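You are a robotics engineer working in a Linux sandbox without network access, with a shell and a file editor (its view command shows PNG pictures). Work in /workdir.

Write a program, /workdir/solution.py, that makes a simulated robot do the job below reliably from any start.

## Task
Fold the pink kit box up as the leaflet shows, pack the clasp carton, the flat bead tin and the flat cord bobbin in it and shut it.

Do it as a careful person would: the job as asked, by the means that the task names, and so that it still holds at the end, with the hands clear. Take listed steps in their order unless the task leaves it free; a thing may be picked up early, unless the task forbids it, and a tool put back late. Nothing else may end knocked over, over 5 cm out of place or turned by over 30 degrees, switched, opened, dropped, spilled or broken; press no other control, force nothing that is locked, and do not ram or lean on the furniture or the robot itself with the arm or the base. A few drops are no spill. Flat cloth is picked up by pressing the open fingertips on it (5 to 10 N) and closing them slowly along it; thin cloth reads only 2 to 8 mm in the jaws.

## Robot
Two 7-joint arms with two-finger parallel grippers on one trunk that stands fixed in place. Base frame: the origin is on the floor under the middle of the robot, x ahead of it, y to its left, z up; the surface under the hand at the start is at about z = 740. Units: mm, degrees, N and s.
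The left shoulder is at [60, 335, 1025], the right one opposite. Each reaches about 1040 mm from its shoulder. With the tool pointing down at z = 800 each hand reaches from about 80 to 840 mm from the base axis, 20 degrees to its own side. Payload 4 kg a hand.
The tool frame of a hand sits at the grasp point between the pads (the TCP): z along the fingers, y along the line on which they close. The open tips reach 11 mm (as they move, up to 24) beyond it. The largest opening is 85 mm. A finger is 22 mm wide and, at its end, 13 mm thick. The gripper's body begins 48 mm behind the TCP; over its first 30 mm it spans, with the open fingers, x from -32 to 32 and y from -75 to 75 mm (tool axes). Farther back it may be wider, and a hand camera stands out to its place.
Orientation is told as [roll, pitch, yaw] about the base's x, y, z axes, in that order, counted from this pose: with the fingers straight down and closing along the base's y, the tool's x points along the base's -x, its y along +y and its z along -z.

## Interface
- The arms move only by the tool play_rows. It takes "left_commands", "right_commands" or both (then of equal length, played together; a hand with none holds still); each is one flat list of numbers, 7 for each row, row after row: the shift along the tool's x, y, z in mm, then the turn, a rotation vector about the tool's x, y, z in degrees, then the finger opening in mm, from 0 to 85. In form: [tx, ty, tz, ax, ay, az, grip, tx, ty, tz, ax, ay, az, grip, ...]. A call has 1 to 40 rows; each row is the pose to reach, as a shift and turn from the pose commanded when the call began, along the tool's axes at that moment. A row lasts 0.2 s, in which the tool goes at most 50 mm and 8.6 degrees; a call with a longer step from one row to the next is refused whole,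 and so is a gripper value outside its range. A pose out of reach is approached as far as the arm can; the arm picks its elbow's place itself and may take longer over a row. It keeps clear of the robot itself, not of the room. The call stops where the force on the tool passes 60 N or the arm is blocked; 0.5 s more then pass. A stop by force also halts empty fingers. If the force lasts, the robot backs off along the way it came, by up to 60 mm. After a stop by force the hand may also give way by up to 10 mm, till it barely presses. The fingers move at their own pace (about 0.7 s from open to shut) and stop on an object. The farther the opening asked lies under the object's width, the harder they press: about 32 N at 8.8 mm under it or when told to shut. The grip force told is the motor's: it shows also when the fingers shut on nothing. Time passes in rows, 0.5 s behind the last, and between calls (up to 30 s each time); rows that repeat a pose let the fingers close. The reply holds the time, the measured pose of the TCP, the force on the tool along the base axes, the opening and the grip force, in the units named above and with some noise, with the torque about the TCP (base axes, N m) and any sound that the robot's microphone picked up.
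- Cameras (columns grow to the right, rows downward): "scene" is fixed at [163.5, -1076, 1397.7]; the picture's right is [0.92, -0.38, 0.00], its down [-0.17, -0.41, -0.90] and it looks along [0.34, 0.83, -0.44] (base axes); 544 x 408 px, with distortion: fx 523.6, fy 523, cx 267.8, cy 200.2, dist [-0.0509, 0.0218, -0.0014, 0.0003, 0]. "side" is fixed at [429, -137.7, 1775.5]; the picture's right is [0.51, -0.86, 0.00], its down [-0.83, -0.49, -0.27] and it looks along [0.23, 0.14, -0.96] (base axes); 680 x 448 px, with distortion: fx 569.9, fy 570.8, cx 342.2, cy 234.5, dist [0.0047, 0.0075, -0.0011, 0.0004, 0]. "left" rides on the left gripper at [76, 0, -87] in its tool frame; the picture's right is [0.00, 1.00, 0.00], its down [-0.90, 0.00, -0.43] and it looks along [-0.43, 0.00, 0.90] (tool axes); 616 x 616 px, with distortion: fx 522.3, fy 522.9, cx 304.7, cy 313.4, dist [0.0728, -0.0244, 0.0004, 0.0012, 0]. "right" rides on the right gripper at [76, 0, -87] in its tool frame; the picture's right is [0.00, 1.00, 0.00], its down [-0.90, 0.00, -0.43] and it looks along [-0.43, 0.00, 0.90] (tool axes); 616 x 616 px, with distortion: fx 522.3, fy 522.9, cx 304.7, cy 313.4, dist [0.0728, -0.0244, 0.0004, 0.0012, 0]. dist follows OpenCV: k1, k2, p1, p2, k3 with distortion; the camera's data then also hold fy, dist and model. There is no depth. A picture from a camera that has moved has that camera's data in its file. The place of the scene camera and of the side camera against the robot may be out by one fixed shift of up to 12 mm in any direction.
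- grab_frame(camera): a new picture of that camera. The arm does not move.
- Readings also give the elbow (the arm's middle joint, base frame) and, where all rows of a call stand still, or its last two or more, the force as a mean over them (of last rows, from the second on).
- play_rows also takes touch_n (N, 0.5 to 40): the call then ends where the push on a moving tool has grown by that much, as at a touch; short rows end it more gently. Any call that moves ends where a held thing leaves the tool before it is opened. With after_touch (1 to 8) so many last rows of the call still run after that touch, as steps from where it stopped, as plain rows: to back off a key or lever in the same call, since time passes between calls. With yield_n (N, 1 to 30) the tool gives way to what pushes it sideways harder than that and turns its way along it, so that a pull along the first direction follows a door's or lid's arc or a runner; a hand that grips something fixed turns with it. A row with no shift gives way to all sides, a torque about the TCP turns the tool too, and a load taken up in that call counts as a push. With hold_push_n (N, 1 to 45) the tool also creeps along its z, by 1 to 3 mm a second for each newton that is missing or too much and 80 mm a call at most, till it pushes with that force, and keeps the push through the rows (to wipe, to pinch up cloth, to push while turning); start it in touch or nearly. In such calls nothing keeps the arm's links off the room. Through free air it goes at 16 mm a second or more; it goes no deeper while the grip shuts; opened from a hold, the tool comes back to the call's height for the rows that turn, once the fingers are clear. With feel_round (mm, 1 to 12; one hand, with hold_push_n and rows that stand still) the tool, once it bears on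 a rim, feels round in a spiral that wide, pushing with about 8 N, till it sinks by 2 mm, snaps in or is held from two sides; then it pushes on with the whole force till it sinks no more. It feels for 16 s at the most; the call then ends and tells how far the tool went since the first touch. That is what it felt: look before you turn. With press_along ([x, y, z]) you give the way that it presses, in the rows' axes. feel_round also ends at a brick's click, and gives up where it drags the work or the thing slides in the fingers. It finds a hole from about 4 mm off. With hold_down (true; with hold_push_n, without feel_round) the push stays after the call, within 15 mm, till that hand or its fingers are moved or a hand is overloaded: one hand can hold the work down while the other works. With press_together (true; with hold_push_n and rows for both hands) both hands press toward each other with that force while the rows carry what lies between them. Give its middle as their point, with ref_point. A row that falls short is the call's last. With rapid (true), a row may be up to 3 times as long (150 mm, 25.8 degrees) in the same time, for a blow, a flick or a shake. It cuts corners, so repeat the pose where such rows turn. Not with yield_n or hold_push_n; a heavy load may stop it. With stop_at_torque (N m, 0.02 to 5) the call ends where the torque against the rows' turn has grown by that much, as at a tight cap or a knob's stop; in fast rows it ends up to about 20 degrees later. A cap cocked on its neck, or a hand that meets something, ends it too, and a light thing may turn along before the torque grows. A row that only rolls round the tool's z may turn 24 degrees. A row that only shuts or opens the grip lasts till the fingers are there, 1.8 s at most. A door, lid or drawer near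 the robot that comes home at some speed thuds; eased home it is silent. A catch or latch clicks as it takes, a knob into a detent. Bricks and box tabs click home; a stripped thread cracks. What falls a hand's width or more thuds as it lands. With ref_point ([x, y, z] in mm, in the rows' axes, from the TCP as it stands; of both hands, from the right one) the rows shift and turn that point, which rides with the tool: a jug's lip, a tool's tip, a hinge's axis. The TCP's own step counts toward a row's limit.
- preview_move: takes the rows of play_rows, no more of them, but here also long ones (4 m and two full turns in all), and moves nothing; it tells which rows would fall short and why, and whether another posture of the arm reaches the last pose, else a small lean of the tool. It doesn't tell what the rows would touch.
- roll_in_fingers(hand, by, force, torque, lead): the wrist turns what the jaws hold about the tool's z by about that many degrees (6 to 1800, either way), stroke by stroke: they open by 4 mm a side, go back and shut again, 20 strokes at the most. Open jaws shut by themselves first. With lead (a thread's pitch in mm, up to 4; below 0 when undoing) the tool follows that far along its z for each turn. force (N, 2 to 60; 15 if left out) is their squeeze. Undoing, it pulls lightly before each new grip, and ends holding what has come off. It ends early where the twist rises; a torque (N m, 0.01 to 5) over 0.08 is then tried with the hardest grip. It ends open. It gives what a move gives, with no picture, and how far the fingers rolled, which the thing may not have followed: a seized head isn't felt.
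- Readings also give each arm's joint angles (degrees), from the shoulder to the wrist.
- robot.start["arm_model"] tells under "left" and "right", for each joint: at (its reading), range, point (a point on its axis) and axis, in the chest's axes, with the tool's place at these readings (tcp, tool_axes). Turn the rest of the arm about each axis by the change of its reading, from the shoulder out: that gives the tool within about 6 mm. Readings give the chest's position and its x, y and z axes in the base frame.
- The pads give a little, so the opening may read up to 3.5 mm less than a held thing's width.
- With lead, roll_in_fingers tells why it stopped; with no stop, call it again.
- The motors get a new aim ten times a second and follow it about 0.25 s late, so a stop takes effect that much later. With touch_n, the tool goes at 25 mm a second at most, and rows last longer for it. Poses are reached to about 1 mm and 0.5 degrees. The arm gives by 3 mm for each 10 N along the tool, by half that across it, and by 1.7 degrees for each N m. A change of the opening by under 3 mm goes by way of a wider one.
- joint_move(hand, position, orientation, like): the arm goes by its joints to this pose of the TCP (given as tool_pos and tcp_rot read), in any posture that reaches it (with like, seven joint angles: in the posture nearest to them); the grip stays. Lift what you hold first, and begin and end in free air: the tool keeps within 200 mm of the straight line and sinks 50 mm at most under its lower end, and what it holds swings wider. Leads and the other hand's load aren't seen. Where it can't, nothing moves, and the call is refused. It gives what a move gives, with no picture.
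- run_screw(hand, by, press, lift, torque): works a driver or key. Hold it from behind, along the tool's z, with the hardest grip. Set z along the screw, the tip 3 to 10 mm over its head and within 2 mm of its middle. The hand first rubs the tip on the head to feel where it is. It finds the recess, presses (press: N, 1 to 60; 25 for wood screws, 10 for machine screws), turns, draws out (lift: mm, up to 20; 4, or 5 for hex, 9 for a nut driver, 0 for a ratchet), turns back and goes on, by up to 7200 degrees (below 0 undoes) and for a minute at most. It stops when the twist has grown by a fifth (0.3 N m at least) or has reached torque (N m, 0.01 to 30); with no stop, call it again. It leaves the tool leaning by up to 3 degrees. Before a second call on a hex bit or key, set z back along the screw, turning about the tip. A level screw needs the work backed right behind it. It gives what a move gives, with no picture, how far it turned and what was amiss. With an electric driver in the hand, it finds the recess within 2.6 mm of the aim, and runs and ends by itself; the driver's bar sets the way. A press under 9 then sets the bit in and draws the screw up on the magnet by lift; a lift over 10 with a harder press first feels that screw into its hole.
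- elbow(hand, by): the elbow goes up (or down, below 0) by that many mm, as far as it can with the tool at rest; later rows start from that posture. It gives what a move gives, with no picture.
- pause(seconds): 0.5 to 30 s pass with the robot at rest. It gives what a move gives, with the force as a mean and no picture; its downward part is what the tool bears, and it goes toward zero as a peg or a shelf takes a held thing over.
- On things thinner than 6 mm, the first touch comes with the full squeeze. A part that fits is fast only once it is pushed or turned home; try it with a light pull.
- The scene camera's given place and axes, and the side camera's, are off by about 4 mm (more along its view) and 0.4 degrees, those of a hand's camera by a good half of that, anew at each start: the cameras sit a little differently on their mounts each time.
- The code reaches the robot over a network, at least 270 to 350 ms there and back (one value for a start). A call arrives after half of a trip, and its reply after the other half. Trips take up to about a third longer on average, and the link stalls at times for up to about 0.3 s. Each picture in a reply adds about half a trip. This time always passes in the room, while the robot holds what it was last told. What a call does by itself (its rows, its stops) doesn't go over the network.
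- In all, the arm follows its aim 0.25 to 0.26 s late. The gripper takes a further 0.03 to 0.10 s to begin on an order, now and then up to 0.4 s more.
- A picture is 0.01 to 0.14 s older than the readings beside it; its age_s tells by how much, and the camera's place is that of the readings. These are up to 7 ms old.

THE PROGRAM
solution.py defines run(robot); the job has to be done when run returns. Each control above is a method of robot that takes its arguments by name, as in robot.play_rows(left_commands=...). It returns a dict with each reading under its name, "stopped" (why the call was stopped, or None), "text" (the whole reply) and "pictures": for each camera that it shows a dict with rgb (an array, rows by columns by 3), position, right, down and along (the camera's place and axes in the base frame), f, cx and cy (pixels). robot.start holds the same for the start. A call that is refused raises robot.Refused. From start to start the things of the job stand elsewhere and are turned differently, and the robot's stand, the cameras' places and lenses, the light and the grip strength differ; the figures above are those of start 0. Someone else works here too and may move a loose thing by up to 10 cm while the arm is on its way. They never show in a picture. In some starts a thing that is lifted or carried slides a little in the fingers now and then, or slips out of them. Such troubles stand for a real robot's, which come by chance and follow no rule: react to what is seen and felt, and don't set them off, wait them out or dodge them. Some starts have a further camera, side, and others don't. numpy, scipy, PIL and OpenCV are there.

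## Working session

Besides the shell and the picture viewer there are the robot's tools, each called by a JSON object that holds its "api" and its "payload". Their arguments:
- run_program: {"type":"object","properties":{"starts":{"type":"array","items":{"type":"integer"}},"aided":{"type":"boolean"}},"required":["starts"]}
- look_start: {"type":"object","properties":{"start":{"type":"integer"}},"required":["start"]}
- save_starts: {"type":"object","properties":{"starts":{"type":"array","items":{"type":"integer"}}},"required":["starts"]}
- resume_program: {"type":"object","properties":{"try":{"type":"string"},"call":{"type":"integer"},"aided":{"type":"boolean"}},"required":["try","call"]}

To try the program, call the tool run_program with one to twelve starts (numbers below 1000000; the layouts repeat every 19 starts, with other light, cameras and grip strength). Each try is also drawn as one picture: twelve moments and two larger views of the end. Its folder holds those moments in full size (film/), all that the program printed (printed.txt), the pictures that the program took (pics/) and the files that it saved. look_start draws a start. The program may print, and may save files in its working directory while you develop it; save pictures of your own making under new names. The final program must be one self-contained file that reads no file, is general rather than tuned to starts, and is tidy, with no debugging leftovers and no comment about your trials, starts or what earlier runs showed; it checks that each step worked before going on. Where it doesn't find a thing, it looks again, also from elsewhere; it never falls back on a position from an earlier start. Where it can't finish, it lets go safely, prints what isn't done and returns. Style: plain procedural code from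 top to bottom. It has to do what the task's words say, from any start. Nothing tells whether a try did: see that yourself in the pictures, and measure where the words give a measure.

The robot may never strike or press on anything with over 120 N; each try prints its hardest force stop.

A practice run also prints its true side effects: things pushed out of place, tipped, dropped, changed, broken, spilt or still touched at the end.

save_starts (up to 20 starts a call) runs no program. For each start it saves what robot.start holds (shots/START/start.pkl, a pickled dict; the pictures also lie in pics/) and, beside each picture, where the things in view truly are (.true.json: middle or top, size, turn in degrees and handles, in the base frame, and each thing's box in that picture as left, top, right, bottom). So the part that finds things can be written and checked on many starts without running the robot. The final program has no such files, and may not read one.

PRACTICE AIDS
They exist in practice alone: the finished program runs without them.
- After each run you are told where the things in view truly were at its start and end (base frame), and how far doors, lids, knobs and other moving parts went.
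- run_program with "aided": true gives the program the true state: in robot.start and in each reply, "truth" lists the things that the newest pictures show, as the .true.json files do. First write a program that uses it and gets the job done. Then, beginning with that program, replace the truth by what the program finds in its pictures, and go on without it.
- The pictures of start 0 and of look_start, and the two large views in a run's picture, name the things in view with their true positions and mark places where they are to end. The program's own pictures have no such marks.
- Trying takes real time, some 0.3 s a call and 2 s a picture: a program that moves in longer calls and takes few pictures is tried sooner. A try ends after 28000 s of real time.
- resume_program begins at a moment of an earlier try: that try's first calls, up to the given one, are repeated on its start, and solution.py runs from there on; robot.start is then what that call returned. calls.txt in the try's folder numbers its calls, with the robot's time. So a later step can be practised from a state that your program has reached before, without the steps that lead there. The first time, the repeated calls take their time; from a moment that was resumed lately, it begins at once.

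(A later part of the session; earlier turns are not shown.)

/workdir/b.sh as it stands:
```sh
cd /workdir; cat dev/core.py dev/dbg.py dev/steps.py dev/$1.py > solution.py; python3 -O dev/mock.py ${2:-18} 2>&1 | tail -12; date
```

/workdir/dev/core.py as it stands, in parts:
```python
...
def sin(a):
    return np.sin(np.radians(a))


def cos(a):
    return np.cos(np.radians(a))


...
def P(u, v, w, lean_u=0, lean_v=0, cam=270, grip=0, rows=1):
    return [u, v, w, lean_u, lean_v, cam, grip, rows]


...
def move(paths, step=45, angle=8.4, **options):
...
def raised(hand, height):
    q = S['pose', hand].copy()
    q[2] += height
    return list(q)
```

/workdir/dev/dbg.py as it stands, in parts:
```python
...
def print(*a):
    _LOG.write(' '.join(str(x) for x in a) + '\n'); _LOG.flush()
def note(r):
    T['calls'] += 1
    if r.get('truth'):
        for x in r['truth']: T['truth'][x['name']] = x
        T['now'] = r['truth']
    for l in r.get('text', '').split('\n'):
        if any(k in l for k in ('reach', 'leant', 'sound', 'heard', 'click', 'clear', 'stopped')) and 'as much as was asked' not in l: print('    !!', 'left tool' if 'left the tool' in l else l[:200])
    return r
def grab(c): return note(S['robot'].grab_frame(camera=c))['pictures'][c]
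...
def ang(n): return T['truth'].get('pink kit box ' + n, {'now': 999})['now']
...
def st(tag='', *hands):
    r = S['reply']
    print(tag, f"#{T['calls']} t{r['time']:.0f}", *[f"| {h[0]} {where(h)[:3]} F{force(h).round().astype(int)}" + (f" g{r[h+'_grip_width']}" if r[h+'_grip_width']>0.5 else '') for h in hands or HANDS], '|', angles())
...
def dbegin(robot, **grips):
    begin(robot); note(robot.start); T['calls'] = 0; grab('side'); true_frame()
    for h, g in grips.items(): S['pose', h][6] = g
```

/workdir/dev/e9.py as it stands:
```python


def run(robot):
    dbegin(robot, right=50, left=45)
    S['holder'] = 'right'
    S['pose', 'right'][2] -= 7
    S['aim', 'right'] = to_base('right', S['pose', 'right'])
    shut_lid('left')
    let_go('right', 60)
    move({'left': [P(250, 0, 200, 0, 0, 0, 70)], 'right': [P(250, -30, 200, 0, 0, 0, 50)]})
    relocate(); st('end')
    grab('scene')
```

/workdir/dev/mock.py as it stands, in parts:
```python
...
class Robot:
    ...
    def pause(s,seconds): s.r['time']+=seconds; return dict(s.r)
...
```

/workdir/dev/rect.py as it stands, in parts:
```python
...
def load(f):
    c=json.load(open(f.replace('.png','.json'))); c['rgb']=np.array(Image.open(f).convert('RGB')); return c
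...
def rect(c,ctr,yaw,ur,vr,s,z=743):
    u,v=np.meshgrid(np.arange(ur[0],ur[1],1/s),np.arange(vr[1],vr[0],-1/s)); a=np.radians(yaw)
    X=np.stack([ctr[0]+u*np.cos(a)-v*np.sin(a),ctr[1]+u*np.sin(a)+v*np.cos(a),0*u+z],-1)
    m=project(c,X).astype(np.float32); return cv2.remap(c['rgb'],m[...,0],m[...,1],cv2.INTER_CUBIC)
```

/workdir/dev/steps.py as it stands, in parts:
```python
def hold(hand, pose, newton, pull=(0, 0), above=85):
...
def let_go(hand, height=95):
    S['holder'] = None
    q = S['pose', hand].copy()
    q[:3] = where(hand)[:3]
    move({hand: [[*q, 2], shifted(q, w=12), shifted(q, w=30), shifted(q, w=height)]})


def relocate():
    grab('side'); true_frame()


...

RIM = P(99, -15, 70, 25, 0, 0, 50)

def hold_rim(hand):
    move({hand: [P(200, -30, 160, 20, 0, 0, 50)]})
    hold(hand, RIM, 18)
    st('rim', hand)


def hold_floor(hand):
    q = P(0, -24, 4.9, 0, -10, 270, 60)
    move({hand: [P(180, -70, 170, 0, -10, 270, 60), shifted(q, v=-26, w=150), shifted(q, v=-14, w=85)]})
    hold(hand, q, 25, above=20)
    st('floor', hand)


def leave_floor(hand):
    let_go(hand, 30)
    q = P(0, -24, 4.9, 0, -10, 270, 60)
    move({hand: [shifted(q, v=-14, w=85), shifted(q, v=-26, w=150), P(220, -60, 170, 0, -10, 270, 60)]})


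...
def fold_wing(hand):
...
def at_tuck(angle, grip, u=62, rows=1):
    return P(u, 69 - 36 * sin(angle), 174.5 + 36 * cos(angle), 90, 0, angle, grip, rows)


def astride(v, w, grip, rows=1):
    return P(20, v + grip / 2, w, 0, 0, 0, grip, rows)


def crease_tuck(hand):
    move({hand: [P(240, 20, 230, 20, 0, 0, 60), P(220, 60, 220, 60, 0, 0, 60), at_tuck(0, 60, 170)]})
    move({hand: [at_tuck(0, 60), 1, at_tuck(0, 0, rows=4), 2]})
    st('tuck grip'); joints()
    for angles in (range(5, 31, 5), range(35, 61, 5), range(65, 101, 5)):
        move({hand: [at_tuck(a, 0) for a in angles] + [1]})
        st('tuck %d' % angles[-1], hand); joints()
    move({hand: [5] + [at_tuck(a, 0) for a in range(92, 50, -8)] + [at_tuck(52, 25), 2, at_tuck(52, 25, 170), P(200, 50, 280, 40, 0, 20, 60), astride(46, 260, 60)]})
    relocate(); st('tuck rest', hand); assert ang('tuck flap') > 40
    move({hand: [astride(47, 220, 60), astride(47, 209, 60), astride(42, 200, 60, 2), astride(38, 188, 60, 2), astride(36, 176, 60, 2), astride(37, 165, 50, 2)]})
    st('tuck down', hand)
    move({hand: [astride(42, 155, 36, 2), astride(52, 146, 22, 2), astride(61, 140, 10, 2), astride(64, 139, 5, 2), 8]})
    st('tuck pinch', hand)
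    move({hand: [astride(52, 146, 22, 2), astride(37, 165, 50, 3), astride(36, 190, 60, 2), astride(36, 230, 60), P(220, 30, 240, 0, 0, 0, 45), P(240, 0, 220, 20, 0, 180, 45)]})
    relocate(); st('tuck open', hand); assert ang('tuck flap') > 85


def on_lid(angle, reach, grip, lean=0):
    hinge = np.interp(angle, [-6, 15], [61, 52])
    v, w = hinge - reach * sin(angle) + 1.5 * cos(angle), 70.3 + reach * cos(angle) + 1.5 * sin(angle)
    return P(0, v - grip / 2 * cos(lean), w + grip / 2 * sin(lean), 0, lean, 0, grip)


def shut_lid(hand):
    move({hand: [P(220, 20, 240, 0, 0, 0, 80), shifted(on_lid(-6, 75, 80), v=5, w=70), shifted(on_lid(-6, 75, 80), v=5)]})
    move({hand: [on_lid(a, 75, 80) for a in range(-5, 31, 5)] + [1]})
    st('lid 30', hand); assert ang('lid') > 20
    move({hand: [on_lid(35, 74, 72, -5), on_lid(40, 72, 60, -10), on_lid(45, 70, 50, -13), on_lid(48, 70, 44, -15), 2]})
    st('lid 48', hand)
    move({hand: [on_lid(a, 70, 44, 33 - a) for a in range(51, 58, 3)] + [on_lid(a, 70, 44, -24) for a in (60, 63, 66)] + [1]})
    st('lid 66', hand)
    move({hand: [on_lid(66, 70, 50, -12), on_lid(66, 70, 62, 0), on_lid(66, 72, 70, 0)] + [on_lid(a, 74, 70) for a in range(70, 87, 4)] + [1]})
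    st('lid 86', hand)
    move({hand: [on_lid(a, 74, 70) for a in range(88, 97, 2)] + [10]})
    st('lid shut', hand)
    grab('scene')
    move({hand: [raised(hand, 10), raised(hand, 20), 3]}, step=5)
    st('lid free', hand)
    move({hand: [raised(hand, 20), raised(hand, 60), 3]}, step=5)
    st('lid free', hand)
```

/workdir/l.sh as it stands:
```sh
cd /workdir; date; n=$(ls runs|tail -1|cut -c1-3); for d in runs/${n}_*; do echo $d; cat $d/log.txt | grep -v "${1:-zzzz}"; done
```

{"api": "resume_program", "payload": {"try": "runs/039_start18", "call": 184, "aided": true}}

```text
start 18: the program ran to its end; ended at 537 s after 15 calls; force stops 0; side effects: none; picture: runs/040_start18/film.png
truly, at the start (base frame, mm): pink kit box middle [464.0, -50.0, 741.0], turned -88.0 degrees; clasp carton middle [706.0, -337.0, 748.0], turned 125.0 degrees; pink kit box inside top [468.0, -49.0, 743.0], turned -88.0 degrees; flat bead tin middle [619.0, -238.0, 748.0], turned -6.0 degrees; flat cord bobbin middle [652.0, 243.0, 748.0], turned 74.0 degrees; pink kit box left inner wall middle [455.0, 153.0, 741.0], turned to 0.0 degrees (shut 90.0, open 0.0); pink kit box left wall top middle [457.0, 116.0, 741.0], turned to 0.0 degrees (shut 90.0, open 0.0); pink kit box left outer wall middle [458.0, 78.0, 741.0], turned to -0.0 degrees (shut 90.0, open 0.0); pink kit box left back ear middle [546.0, 68.0, 741.0], turned to 0.0 degrees (shut 90.0, open 0.0); pink kit box left lid wing middle [634.0, 65.0, 741.0], turned to 0.0 degrees (shut 90.0, open 0.0); pink kit box left front ear middle [372.0, 60.0, 741.0], turned to -0.0 degrees (shut 90.0, open 0.0); pink kit box right inner wall middle [472.0, -253.0, 741.0], turned to 0.0 degrees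 (shut 90.0, open 0.0); pink kit box right wall top middle [471.0, -215.0, 741.0], turned to 0.0 degrees (shut 90.0, open 0.0); pink kit box right outer wall middle [469.0, -178.0, 741.0], turned to -0.0 degrees (shut 90.0, open 0.0); pink kit box back wall middle [552.0, -46.0, 741.0], turned to -0.0 degrees (shut 90.0, open 0.0); pink kit box right front ear middle [381.0, -167.0, 741.0], turned to -0.0 degrees (shut 90.0, open 0.0)
truly, at the end (base frame, mm): pink kit box middle [462.0, -47.0, 741.0], turned -89.0 degrees; clasp carton middle [706.0, -337.0, 748.0], turned 125.0 degrees; flat bead tin middle [619.0, -238.0, 748.0], turned -6.0 degrees; flat cord bobbin middle [652.0, 243.0, 748.0], turned 74.0 degrees; pink kit box left wall top middle [460.0, 43.0, 811.0], turned to 82.2 degrees (shut 90.0, open 0.0); pink kit box left lid wing middle [455.0, 35.0, 813.0], turned to 90.0 degrees (shut 90.0, open 0.0); pink kit box right wall top middle [463.0, -137.0, 811.0], turned to 87.8 degrees (shut 90.0, open 0.0); pink kit box right lid wing middle [458.0, -129.0, 813.0], turned to 90.1 degrees (shut 90.0, open 0.0); pink kit box left outer wall middle [460.0, 46.0, 776.0], turned to 89.6 degrees (shut 90.0, open 0.0); pink kit box left inner wall middle [460.0, 39.0, 777.0], turned to 97.1 degrees (shut 90.0, open 0.0); pink kit box left front ear middle [426.0, 42.0, 777.0], turned to 89.5 degrees (shut 90.0, open 0.0); pink kit box right front ear middle [430.0, -138.0, 777.0], turned to 89.8 degrees (shut 90.0, open 0.0); pink kit box left back ear middle [489.0, 44.0, 774.0], turned to 89.5 degrees (shut 90.0, open 0.0); pink kit box right outer wall middle [463.0, -141.0, 776.0], turned to 89.6 degrees (shut 90.0, open 0.0); pink kit box right inner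 wall middle [463.0, -133.0, 777.0], turned to 91.6 degrees (shut 90.0, open 0.0); pink kit box right back ear middle [493.0, -137.0, 774.0], turned to 89.5 degrees (shut 90.0, open 0.0)
truly, parts that move: pink kit box left inner wall turns from 90 (shut) to 0 (open) degrees: 0 at the start, 0 to 97.1 on the way, 97.1 at the end; pink kit box left wall top turns from 90 (shut) to 0 (open) degrees: 0 at the start, 0 to 82.5 on the way, 82.2 at the end; pink kit box left outer wall turns from 90 (shut) to 0 (open) degrees: -0 at the start, -0 to 90.1 on the way, 89.6 at the end; pink kit box left back ear turns from 90 (shut) to 0 (open) degrees: 0 at the start, 0 to 89.8 on the way, 89.5 at the end; pink kit box left lid wing turns from 90 (shut) to 0 (open) degrees: 0 at the start, 0 to 161.9 on the way, 90 at the end; pink kit box left front ear turns from 90 (shut) to 0 (open) degrees: -0 at the start, -0 to 89.8 on the way, 89.5 at the end; pink kit box right inner wall turns from 90 (shut) to 0 (open) degrees: 0 at the start, 0 to 91.6 on the way, 91.6 at the end; pink kit box right wall top turns from 90 (shut) to 0 (open) degrees: 0 at the start, 0 to 88.1 on the way, 87.8 at the end
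```

```bash
sh /workdir/l.sh "    hold"
```

```text
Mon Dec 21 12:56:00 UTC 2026
runs/040_start18
lid 30 #3 t512 | l [  1.3 -23.3 137. ] F[0 2 3] g81.3 | fw=84 lid=27 llw=90 lwt=82 rbe=90 rfe=91 riw=92 rlw=90 row=90 rwt=88 tf=98 box [-1  0  1] 0 t0
lid 48 #4 t514 | l [  0.4 -20.5 113.6] F[0 1 1] g44.8 | lid=46 tf=106 box [-1  0  1] 0 t0
lid 66 #5 t517 | l [  0.3 -31.8  91.2] F[-1  2  2] g44.4 | lid=64 tf=101 box [-1  0  1] 0 t0
lid 86 #6 t520 | l [ -0.5 -56.5  78.3] F[0 1 2] g70.6 | lid=83 tf=97 box [-1  0  1] 0 t0
lid shut #7 t524 | l [ -0.6 -55.8  67.3] F[ 1 -1  5] g71.3 | lfe=90 lid=92 box [-1  0  1] 0 t0
lid free #9 t526 | l [  0.6 -56.9  84.9] F[0 0 1] g70.8 | lid=78 box [-1  0  1] 0 t0
lid free #10 t530 | l [  0.9 -56.6 143.6] F[0 0 0] g70.8 | lid=60 tf=102 box [-1  0  1] 0 t0
    !! left tool
end #14 t536 | l [248.5  -1.5 198.9] F[0 0 0] g70.8 | r [250.8 -30.2 196.8] F[ 0  0 -1] g49.7 | lbe=90 liw=97 low=90 box [0 0 1] 0 t0
```

```bash
cd /workdir && python3 - <<'E'
s=open('dev/steps.py').read()
s=s.replace("RIM = P(99, -15, 70, 25, 0, 0, 50)","RIM = P(98, 0, 70, 25, 0, 0, 72)")
s=s.replace("hold(hand, RIM, 18)","hold(hand, RIM, 24)").replace("P(200, -30, 160, 20, 0, 0, 50)]})\n    hold(hand, RIM","P(200, -10, 160, 20, 0, 0, 72)]})\n    hold(hand, RIM")
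i=s.index('def astride(v')
s=s[:i]+'''def crease_tuck(hand):
    move({hand: [P(240, 20, 230, 20, 0, 0, 60), P(220, 60, 220, 60, 0, 0, 60), at_tuck(0, 60, 170), at_tuck(0, 60), 1, at_tuck(0, 0, rows=4), 2]})
    st('tuck grip')
    move({hand: [at_tuck(a, 0) for a in range(5, 96, 5)] + [3]})
    st('tuck roll')
    move({hand: [at_tuck(a, 0) for a in range(90, 49, -8)] + [at_tuck(50, 25), 2, at_tuck(50, 25, 170), P(240, 30, 230, 20, 0, 20, 45), P(240, 0, 220, 20, 0, 180, 45)]})
    relocate(); st('tuck rest', hand); assert ang('tuck flap') > 40


def front_finger(v, w, lean=0, rows=1):
    return P(0, v + 29 * cos(lean), w - 29 * sin(lean), 0, lean, 0, 58, rows)


def on_tuck(lid, tuck=104, reach=42):
    hinge = np.interp(lid, [-6, 15], [61, 54])
    v = hinge - 105 * sin(lid) - reach * sin(lid + tuck) + 1.5 * cos(lid + tuck)
    w = 70.3 + 105 * cos(lid) + reach * cos(lid + tuck) + 1.5 * sin(lid + tuck)
    return front_finger(v, w, np.interp(lid, [40, 57, 65], [0, -14, -20]))


def shut_lid(hand):
    move({hand: [P(220, 20, 250, 0, 0, 0, 58), front_finger(42, 260), front_finger(42, 222)]})
    move({hand: [front_finger(42, 210), front_finger(37, 201, rows=2), front_finger(33, 190, rows=2), front_finger(31, 178, rows=2), on_tuck(-6, 100), 1]})
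    st('tuck down')
    for part in (range(-2, 23, 4), range(26, 43, 4), range(45, 55, 3), range(57, 64, 3)):
        move({hand: [on_tuck(a, np.interp(a, [30, 50], [100, 105])) for a in part] + [1]})
        st('lid %d' % part[-1])
    move({hand: [front_finger(-54, 74, -19), front_finger(-56, 73, -15), front_finger(-57, 73, -10), 1]})
    st('guide')
    move({hand: [front_finger(-58, 73, -5), front_finger(-60, 72, 0), front_finger(-66, 70, 0), front_finger(-70, 65, 0, 3), 5]})
    st('lid shut')
    grab('scene')
    move({hand: [raised(hand, 10), raised(hand, 20), raised(hand, 40), 3]}, step=5)
    st('lid free', hand)
    move({hand: [P(0, -36, 110, 0, 0, 0, 0), 2, P(0, -36, 80, 0, 0, 0, 0), P(0, -36, 61, 0, 0, 0, 0, 5), 5]})
    st('press', hand)
    move({hand: [P(0, -36, 80, 0, 0, 0, 0, 4), P(0, -36, 130, 0, 0, 0, 0), 3]})
    st('lid free', hand)
'''
open('dev/steps.py','w').write(s)
open('dev/e9.py','w').write('''

def run(robot):
    dbegin(robot, right=35, left=35)
    hold_floor('left')
    crease_tuck('right')
    fold_wing('right')
    leave_floor('left')
    relocate()
    hold_floor('right')
    fold_wing('left')
    leave_floor('right')
    relocate()
    hold_rim('right')
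    shut_lid('left')
    let_go('right', 60)
    move({'left': [P(250, 0, 200, 0, 0, 0, 70)], 'right': [P(250, -30, 200, 0, 0, 0, 50)]})
    relocate(); st('end')
    note(robot.pause(seconds=20)); st('later')
    grab('scene')
''')
E
sh b.sh e9
```

```text
ok 50 calls 165 s
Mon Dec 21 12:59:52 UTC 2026
```

{"api": "resume_program", "payload": {"try": "runs/035_start18", "call": 126, "aided": true}}

```text
start 18: the program ran to its end; ended at 521 s after 61 calls; force stops 0; side effects: none; picture: runs/041_start18/film.png
truly, at the start (base frame, mm): pink kit box middle [464.0, -50.0, 741.0], turned -88.0 degrees; clasp carton middle [706.0, -337.0, 748.0], turned 125.0 degrees; pink kit box inside top [468.0, -49.0, 743.0], turned -88.0 degrees; flat bead tin middle [619.0, -238.0, 748.0], turned -6.0 degrees; flat cord bobbin middle [652.0, 243.0, 748.0], turned 74.0 degrees; pink kit box left inner wall middle [455.0, 153.0, 741.0], turned to 0.0 degrees (shut 90.0, open 0.0); pink kit box left wall top middle [457.0, 116.0, 741.0], turned to 0.0 degrees (shut 90.0, open 0.0); pink kit box left outer wall middle [458.0, 78.0, 741.0], turned to -0.0 degrees (shut 90.0, open 0.0); pink kit box left back ear middle [546.0, 68.0, 741.0], turned to 0.0 degrees (shut 90.0, open 0.0); pink kit box left lid wing middle [634.0, 65.0, 741.0], turned to 0.0 degrees (shut 90.0, open 0.0); pink kit box left front ear middle [372.0, 60.0, 741.0], turned to -0.0 degrees (shut 90.0, open 0.0); pink kit box right inner wall middle [472.0, -253.0, 741.0], turned to 0.0 degrees (shut 90.0, open 0.0); pink kit box right wall top middle [471.0, -215.0, 741.0], turned to 0.0 degrees (shut 90.0, open 0.0); pink kit box right outer wall middle [469.0, -178.0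, 741.0], turned to -0.0 degrees (shut 90.0, open 0.0); pink kit box back wall middle [552.0, -46.0, 741.0], turned to -0.0 degrees (shut 90.0, open 0.0); pink kit box right front ear middle [381.0, -167.0, 741.0], turned to -0.0 degrees (shut 90.0, open 0.0)
truly, at the end (base frame, mm): pink kit box middle [464.0, -49.0, 741.0], turned -89.0 degrees; clasp carton middle [706.0, -337.0, 748.0], turned 125.0 degrees; flat bead tin middle [619.0, -238.0, 748.0], turned -6.0 degrees; flat cord bobbin middle [652.0, 243.0, 748.0], turned 74.0 degrees; pink kit box left wall top middle [462.0, 41.0, 811.0], turned to 82.3 degrees (shut 90.0, open 0.0); pink kit box right wall top middle [466.0, -139.0, 811.0], turned to 88.1 degrees (shut 90.0, open 0.0); pink kit box left outer wall middle [462.0, 44.0, 776.0], turned to 89.6 degrees (shut 90.0, open 0.0); pink kit box left lid wing middle [469.0, 33.0, 783.0], turned to 90.6 degrees (shut 90.0, open 0.0); pink kit box left inner wall middle [462.0, 37.0, 777.0], turned to 97.0 degrees (shut 90.0, open 0.0); pink kit box left back ear middle [494.0, 42.0, 776.0], turned to 89.5 degrees (shut 90.0, open 0.0); pink kit box left front ear middle [428.0, 40.0, 777.0], turned to 89.4 degrees (shut 90.0, open 0.0); pink kit box right front ear middle [432.0, -140.0, 777.0], turned to 89.5 degrees (shut 90.0, open 0.0); pink kit box right outer wall middle [466.0, -143.0, 776.0], turned to 89.6 degrees (shut 90.0, open 0.0); pink kit box right lid wing middle [473.0, -131.0, 783.0], turned to 90.3 degrees (shut 90.0, open 0.0); pink kit box right inner wall middle [466.0, -136.0, 777.0], turned to 91.3 degrees (shut 90.0, open 0.0); pink kit box lid middle [469.0, -49.0, 808.0], turned to 95.7 degrees (shut 90.0, open 0.0)
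truly, parts that move: pink kit box left inner wall turns from 90 (shut) to 0 (open) degrees: 0 at the start, 0 to 97 on the way, 97 at the end; pink kit box left wall top turns from 90 (shut) to 0 (open) degrees: 0 at the start, 0 to 82.4 on the way, 82.3 at the end; pink kit box left outer wall turns from 90 (shut) to 0 (open) degrees: -0 at the start, -0 to 89.6 on the way, 89.6 at the end; pink kit box left back ear turns from 90 (shut) to 0 (open) degrees: 0 at the start, 0 to 89.5 on the way, 89.5 at the end; pink kit box left lid wing turns from 90 (shut) to 0 (open) degrees: 0 at the start, 0 to 164.2 on the way, 90.6 at the end; pink kit box left front ear turns from 90 (shut) to 0 (open) degrees: -0 at the start, -0 to 89.4 on the way, 89.4 at the end; pink kit box right inner wall turns from 90 (shut) to 0 (open) degrees: 0 at the start, 0 to 91.3 on the way, 91.3 at the end; pink kit box right wall top turns from 90 (shut) to 0 (open) degrees: 0 at the start, 0 to 88.1 on the way, 88.1 at the end
```

```bash
sh /workdir/l.sh "    hold"
```

```text
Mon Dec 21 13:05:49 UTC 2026
runs/041_start18
floor #7 t356 | l [ -2.5 -22.    3.3] F[ 3 -1 22] g63.5 | bw=84 fw=84 lfe=89 liw=97 low=90 lwt=82 rbe=89 rfe=89 riw=91 row=90 rwt=88 box [1 1 1] 0 t0
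tuck grip #9 t369 | l [ -2.7 -22.    3.2] F[ 1  0 25] g63.9 | r [ 64.7  69.9 209.8] F[1 0 1] g2.7 | tf=4 box [1 1 1] 0 t0
tuck roll #10 t375 | l [ -2.7 -21.9   3.2] F[ 2  0 24] g63.9 | r [ 64.4  33.2 171.4] F[2 0 3] g2.7 | tf=99 box [1 1 1] 0 t0
tuck rest #13 t385 | r [241.   -1.  219.3] F[0 0 0] g44.8 | lbe=89 box [0 0 1] 0 t0
wing 1 #15 t392 | l [ -1.7 -22.9   3.2] F[ 3  0 26] g63.9 | r [106.5  50.6 121.5] F[0 2 0] g44.8 | rlw=64 box [0 0 1] 0 t0
wing 2 #16 t395 | l [ -1.7 -22.9   3.2] F[ 1  1 25] g63.9 | r [ 58.   51.9 120.9] F[ 1 -1  0] g32.4 | rlw=132 box [0 0 1] 0 t0
wing 3 #17 t398 | r [ 58.1  61.  120.9] F[1 0 0] g10.4 | lid=2 rlw=164 box [0 0 1] 0 t0
wing done #19 t402 | r [241.3   0.9 189.4] F[ 0  1 -1] g45.2 |  box [0 0 1] 0 t0
163.6
    !! left tool
floor #28 t421 | r [  0.6 -23.8   3.7] F[ 1 -1 24] g63.0 |  box [0 0 1] 0 t0
wing 1 #30 t428 | l [104.   47.8 118.9] F[ 1  1 -1] g44.8 | r [  0.6 -23.8   3.7] F[ 1 -1 24] g63.0 | llw=66 box [0 0 1] 0 t0
wing 2 #31 t432 | l [ 56.9  49.6 120. ] F[1 1 0] g32.3 | r [  0.6 -23.8   3.7] F[ 2  0 23] g63.0 | llw=133 box [0 0 1] 0 t0
wing 3 #32 t435 | l [ 56.5  60.1 120. ] F[0 0 1] g10.7 | llw=164 box [0 0 1] 0 t0
wing done #34 t439 | l [241.4  -1.1 188.8] F[0 0 0] g45.0 |  box [0 0 1] 0 t0
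164.2
    !! left tool
rim #43 t461 | r [101.2  -0.3  67.5] F[ 0 -2 23] g75.4 | llw=91 rlw=90 tf=51 box [0 0 3] 0 t1
tuck down #45 t470 | l [  0.2  58.4 175.1] F[1 1 4] g57.8 | r [100.6  -0.6  67.3] F[-1 -1 23] g75.4 | lid=3 tf=93 box [0 0 2] 0 t0
lid 22 #46 t473 | l [ -0.3   6.2 147.7] F[0 1 2] g57.8 | r [100.3  -0.6  67.3] F[-1 -1 23] g75.4 | bw=86 lid=31 tf=88 box [0 0 2] 0 t0
lid 42 #47 t475 | l [  0.5 -13.  117.2] F[ 0 -2  2] g58.3 | r [100.3  -0.6  67.4] F[-1  0 22] g75.4 | lid=49 tf=91 box [0 0 1] 0 t0
lid 54 #48 t477 | l [ -0.1 -19.7 100.3] F[ 1 -2  1] g58.3 | r [100.5  -0.5  67.3] F[-1  0 22] g75.4 | lid=60 tf=93 box [0 0 2] 0 t0
lid 63 #49 t478 | l [ -0.7 -22.5  88.9] F[ 1 -1  4] g58.9 | r [100.5  -0.5  67.3] F[-1 -1 23] g75.4 | lid=67 tf=95 box [0 0 1] 0 t0
guide #50 t480 | l [ -0.1 -27.   80.5] F[ 1 -1  4] g58.1 | r [100.6  -0.6  67.2] F[-1 -1 22] g75.4 | lid=79 box [0 0 1] 0 t0
lid shut #51 t483 | l [  0.4 -40.2  68.1] F[0 2 5] g58.3 | r [100.7  -0.6  67.2] F[ 0  0 23] g75.4 | lid=96 tf=83 box [0 0 1] 0 t0
lid free #53 t487 | l [ -0.  -41.2 105. ] F[0 1 0] g57.8 |  box [0 0 2] 0 t0
press #54 t490 | l [  0.2 -35.5  67.5] F[ 2 -2 12] |  box [0 0 1] 0 t0
lid free #55 t493 | l [ -0.8 -35.7 130.6] F[ 1  0 -1] |  box [0 0 2] 0 t0
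    !! left tool
end #59 t499 | l [250.6   2.1 198.9] F[0 0 0] g69.9 | r [248.2 -29.5 199.3] F[1 0 2] g49.4 |  box [0 0 1] 0 t0
later #60 t499 | l [250.6   2.1 198.9] F[0 0 0] g69.9 | r [248.2 -29.5 199.3] F[1 0 2] g49.4 |  box [0 0 1] 0 t0
```

View /workdir/runs/041_start18/film.png

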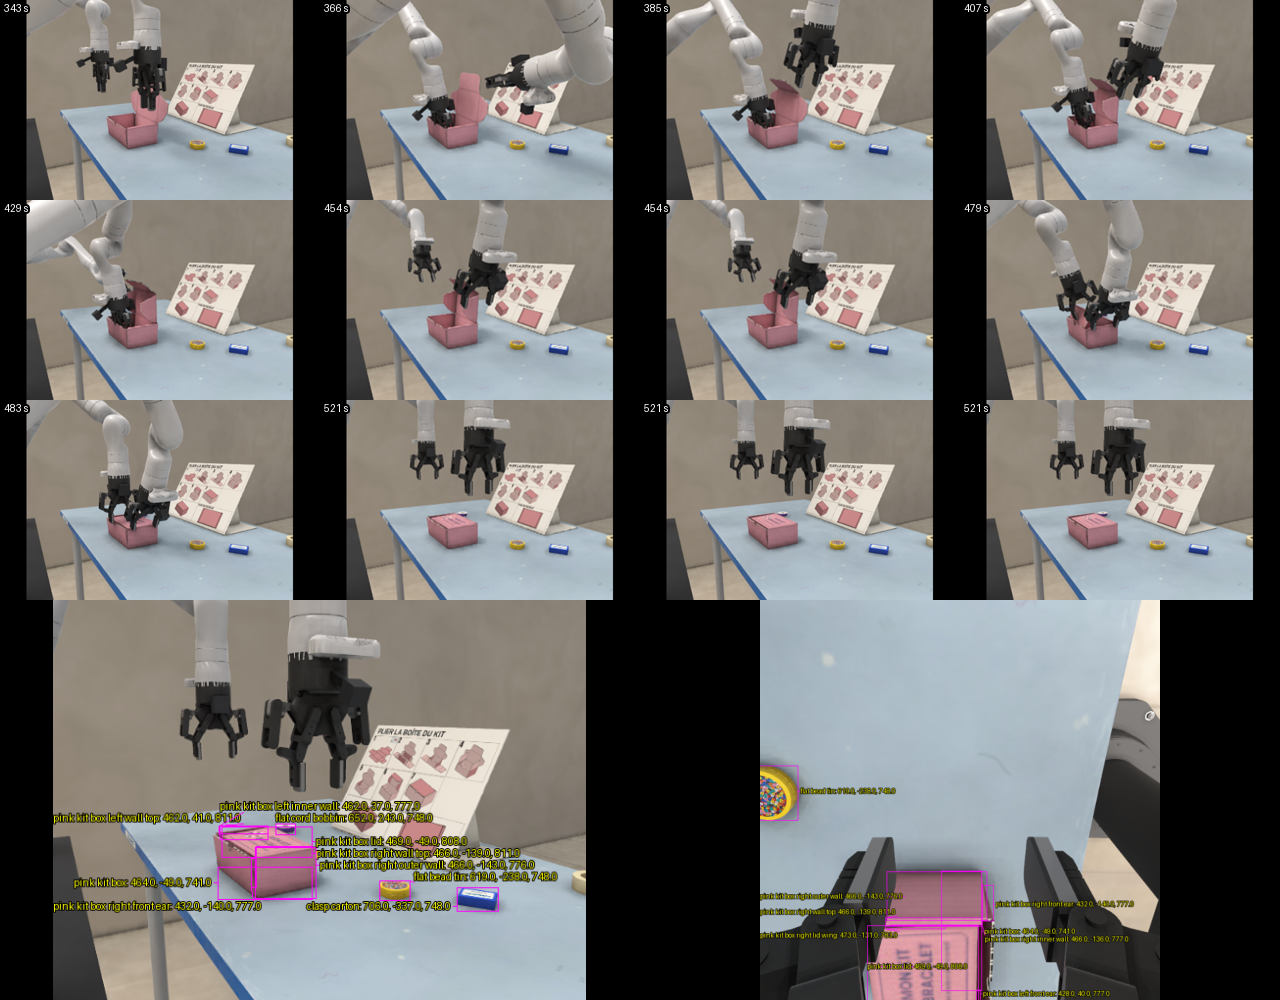

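```bash
cd /workdir
cp dev/steps.py dev/steps_041.py; python3 - <<'E'
import json,glob,pickle,numpy as np
for k in range(19):
    th={}
    for f in glob.glob(f'shots/{k}/pics/*.true.json'):
        for t in json.load(open(f))['things']: th[t['name']]=t
    st=pickle.load(open(f'shots/{k}/start.pkl','rb'))
    b=th['pink kit box']; 
    o=[f"{n.split()[-1]}({t['centre'][0]:.0f},{t['centre'][1]:.0f})" for n,t in th.items() if 'kit box' not in n and 'centre' in t]
    print(k,[round(x) for x in b['centre']],b['yaw'],*o,'cams',''.join(c[:2] for c in st['pictures']), np.round(st['left_tool_pos']).astype(int),np.round(st['right_tool_pos']).astype(int), np.round(st['chest position']).astype(int))
E
cat dev/rect.py dev/mont.py
```

```text
0 [551, 30, 741] -54.0 carton(720,-357) tin(783,-52) bobbin(714,315) cams scrilesi [518 165 983] [ 513 -279 1022] [   0    0 1025]
1 [501, -43, 741] -77.0 carton(748,-319) tin(666,-213) bobbin(580,248) cams scrilesi [515 173 988] [ 451 -304 1070] [   0    0 1025]
2 [406, 30, 741] -127.0 carton(641,-303) tin(475,-295) bobbin(518,296) cams scrilesi [ 526  136 1017] [ 483 -250 1010] [   0    0 1025]
3 [418, -125, 741] -80.0 carton(596,-345) tin(709,-220) bobbin(576,147) cams scrilesi [ 450   97 1043] [ 523 -400 1043] [   0    0 1025]
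4 [451, 54, 741] -82.0 carton(778,-283) tin(603,-129) bobbin(658,294) cams scrilesi [ 504  203 1039] [ 484 -248 1024] [   0    0 1025]
5 [481, 94, 741] -92.0 carton(715,-235) tin(611,-175) bobbin(755,236) cams scrilesi [552 298 984] [ 497 -221 1066] [   0    0 1025]
6 [466, -117, 741] -72.0 carton(642,-368) tin(664,-226) bobbin(674,368) cams scrilesi [ 453   78 1080] [ 519 -353 1016] [   0    0 1025]
7 [588, 13, 741] -121.0 carton(737,-338) tin(610,-256) bobbin(802,137) cams scrilesi [ 450   94 1046] [ 475 -263 1034] [   0    0 1025]
8 [535, -21, 741] -72.0 carton(824,-261) tin(572,-312) bobbin(659,308) cams scrilesi [501 210 994] [ 518 -256 1010] [   0    0 1025]
9 [585, 52, 741] -110.0 carton(801,-266) tin(632,-271) bobbin(802,279) cams scrilesi [ 437  142 1059] [ 421 -185 1077] [   0    0 1025]
10 [467, -32, 741] -80.0 carton(636,-222) tin(599,-291) bobbin(584,289) cams scrilesi [ 519  162 1039] [ 415 -198 1075] [   0    0 1024]
11 [526, -34, 741] -85.0 carton(757,-361) tin(673,-277) bobbin(698,255) cams scrilesi [512 181 973] [ 508 -283  980] [   0    0 1025]
12 [454, -139, 741] -91.0 carton(753,-335) tin(609,-382) bobbin(644,102) cams scrilesi [ 451   87 1039] [ 447 -440 1035] [   0    0 1025]
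13 [500, 36, 741] -86.0 carton(644,-313) tin(766,-217) bobbin(590,268) cams scrilesi [512 183 986] [ 474 -266 1065] [   0    0 1025]
14 [469, 133, 741] -99.0 carton(546,-122) tin(685,-89) bobbin(691,421) cams scrilesi [ 482  384 1014] [ 459 -588 1068] [   0    0 1025]
15 [546, -5, 741] 55.0 carton(707,-230) tin(702,-77) bobbin(671,327) cams scrilesi [484 247 986] [ 417 -194 1075] [   0    0 1025]
16 [500, -37, 741] -99.0 carton(594,-298) tin(768,-211) bobbin(697,232) cams scrilesi [ 514  177 1038] [ 419 -189 1079] [   0    0 1025]
17 [427, 39, 741] -53.0 carton(690,-198) tin(506,-265) bobbin(565,328) cams scrilesi [ 424  178 1064] [ 482 -251  999] [   0    0 1025]
18 [464, -50, 741] -88.0 carton(706,-337) tin(619,-238) bobbin(652,243) cams scrilesi [ 510  186 1016] [ 447 -310 1072] [   0    0 1025]
import numpy as np, cv2, json
from PIL import Image
def load(f):
    c=json.load(open(f.replace('.png','.json'))); c['rgb']=np.array(Image.open(f).convert('RGB')); return c
def project(c,X):
    d=np.asarray(X,float)-np.array(c['position']); z=d@np.array(c['along']); x=d@np.array(c['right'])/z; y=d@np.array(c['down'])/z
    k1,k2,p1,p2,k3=c['dist']; r=x*x+y*y; k=1+r*(k1+r*(k2+r*k3))
    return np.stack([c['f']*(x*k+2*p1*x*y+p2*(r+2*x*x))+c['cx'],c['fy']*(y*k+p1*(r+2*y*y)+2*p2*x*y)+c['cy']],-1)
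def rect(c,ctr,yaw,ur,vr,s,z=743):
    u,v=np.meshgrid(np.arange(ur[0],ur[1],1/s),np.arange(vr[1],vr[0],-1/s)); a=np.radians(yaw)
    X=np.stack([ctr[0]+u*np.cos(a)-v*np.sin(a),ctr[1]+u*np.sin(a)+v*np.cos(a),0*u+z],-1)
    m=project(c,X).astype(np.float32); return cv2.remap(c['rgb'],m[...,0],m[...,1],cv2.INTER_CUBIC)
import sys,glob
from PIL import Image, ImageDraw
def mont(files,out,cols=3,size=None):
    ims=[Image.open(f).convert('RGB') for f in files]
    w=size or max(i.width for i in ims)
    ims=[i.resize((w,int(i.height*w/i.width)),Image.LANCZOS) for i in ims]
    h=max(i.height for i in ims); rows=(len(ims)+cols-1)//cols
    W=Image.new('RGB',(w*cols,h*rows))
    for k,(i,f) in enumerate(zip(ims,files)):
        ImageDraw.Draw(i).text((3,3),f.split('/')[-1],fill=(255,255,0))
        W.paste(i,(w*(k%cols),h*(k//cols)))
    W.save(out)
if __name__=='__main__':
    mont(sys.argv[3:],'/workdir/pics/m.png',int(sys.argv[1]),int(sys.argv[2]) or None)
```

```bash
cd /workdir && python3 dev/mont.py 4 480 $(for k in 0 2 3 7 12 14 15 17 9 6 5 4; do ls shots/$k/pics/*side.png; done) && cp pics/m.png pics/m1.png && python3 dev/mont.py 4 480 $(for k in 0 2 3 7 12 14 15 17 9 6 5 4; do ls shots/$k/pics/*scene.png; done); ls shots/0/pics
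```

```text
000_left.json
000_left.png
000_left.true.json
000_right.json
000_right.png
000_right.true.json
000_scene.json
000_scene.png
000_scene.true.json
000_side.json
000_side.png
000_side.true.json
```

View /workdir/pics/m1.png

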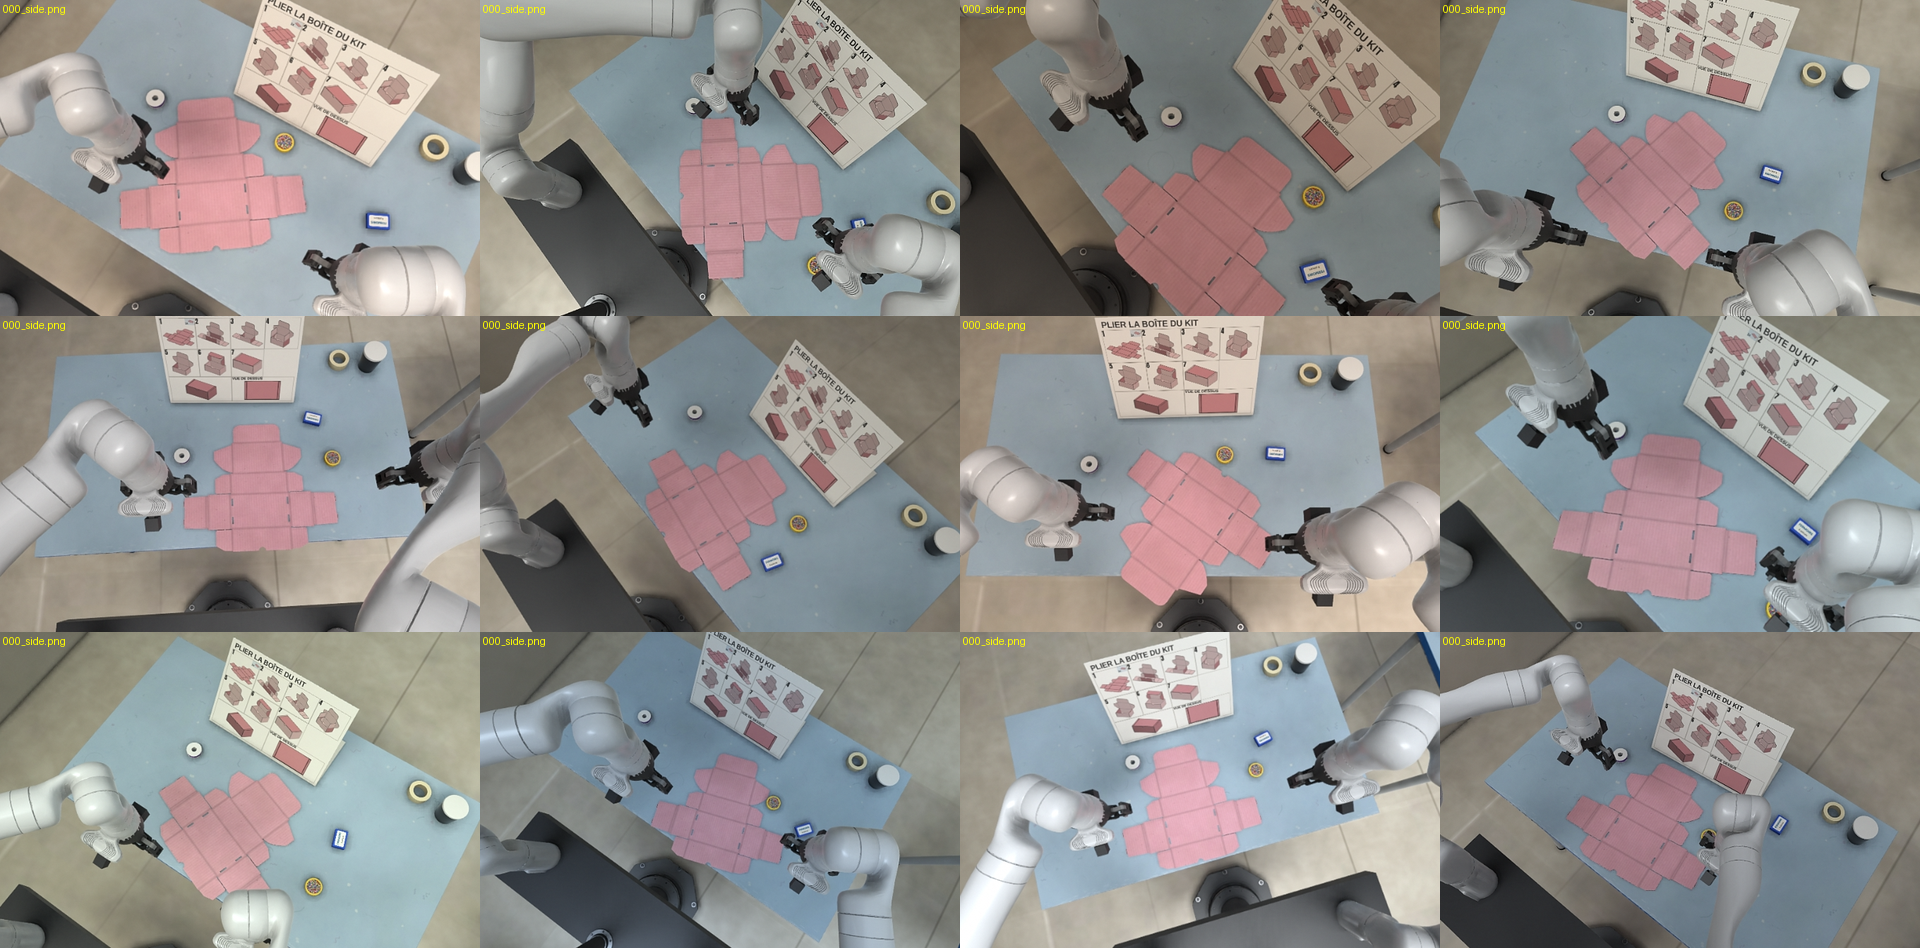

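View /workdir/pics/m.png

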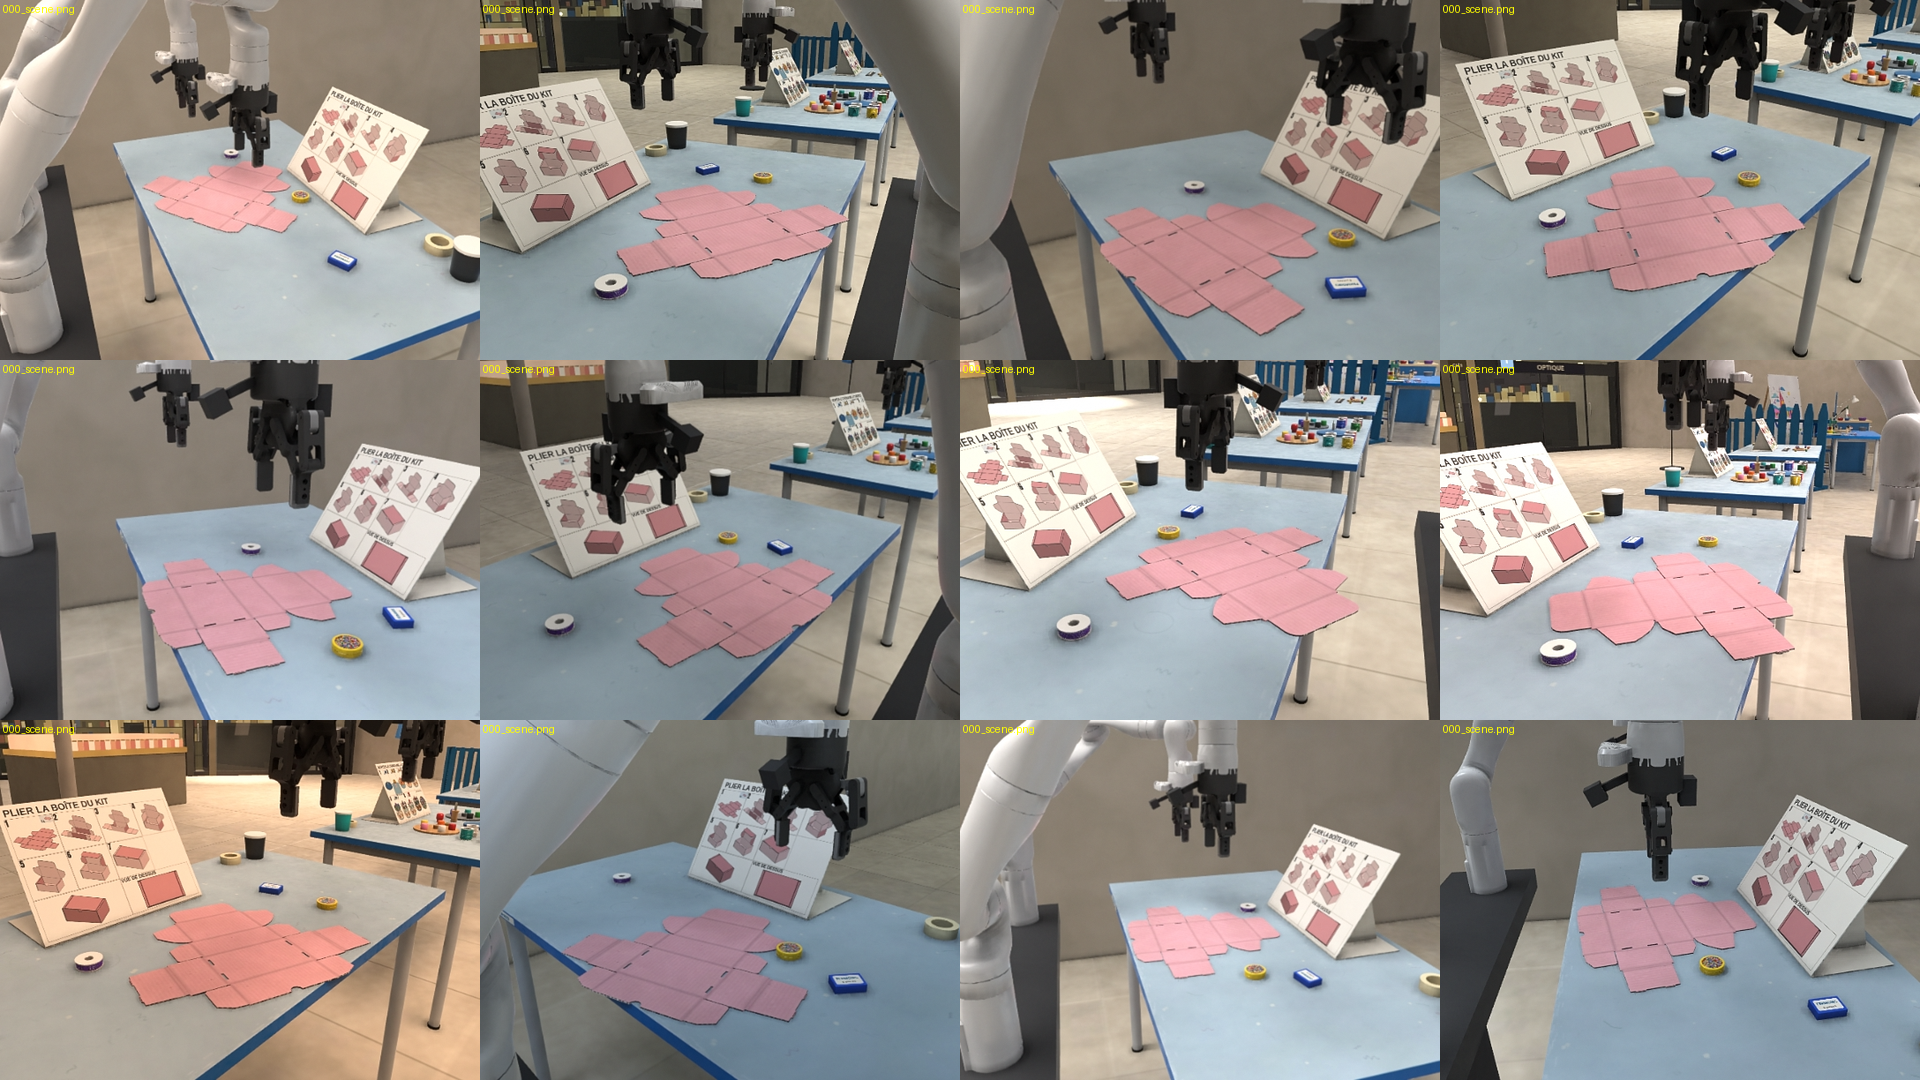

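```bash
cd /workdir && cat > dev/maps.py <<'E'
import sys; sys.path.insert(0,'dev')
from rect import *
ims=[]
for k in range(19):
    c=load(f'shots/{k}/pics/000_side.png')
    s=0.32
    im=rect(c,(0,0),-90,(-620,620),(150,1100),s,740).copy()
    f=lambda x,y:(int((620-y)*s),int((1100-x)*s))
    for x in range(200,1100,100): cv2.line(im,f(x,620),f(x,-620),(255,255,0) if x!=500 else (255,0,0),1) if x%200==100 else None
    cv2.line(im,f(150,0),f(1100,0),(255,0,0),1)
    cv2.putText(im,str(k),(5,20),0,0.7,(0,255,0),2)
    ims.append(im)
ims.append(ims[0]*0)
Image.fromarray(np.vstack([np.hstack(ims[i:i+5]) for i in range(0,20,5)])).save('pics/m.png')
E
python3 dev/maps.py
```

```text
(no output)
```

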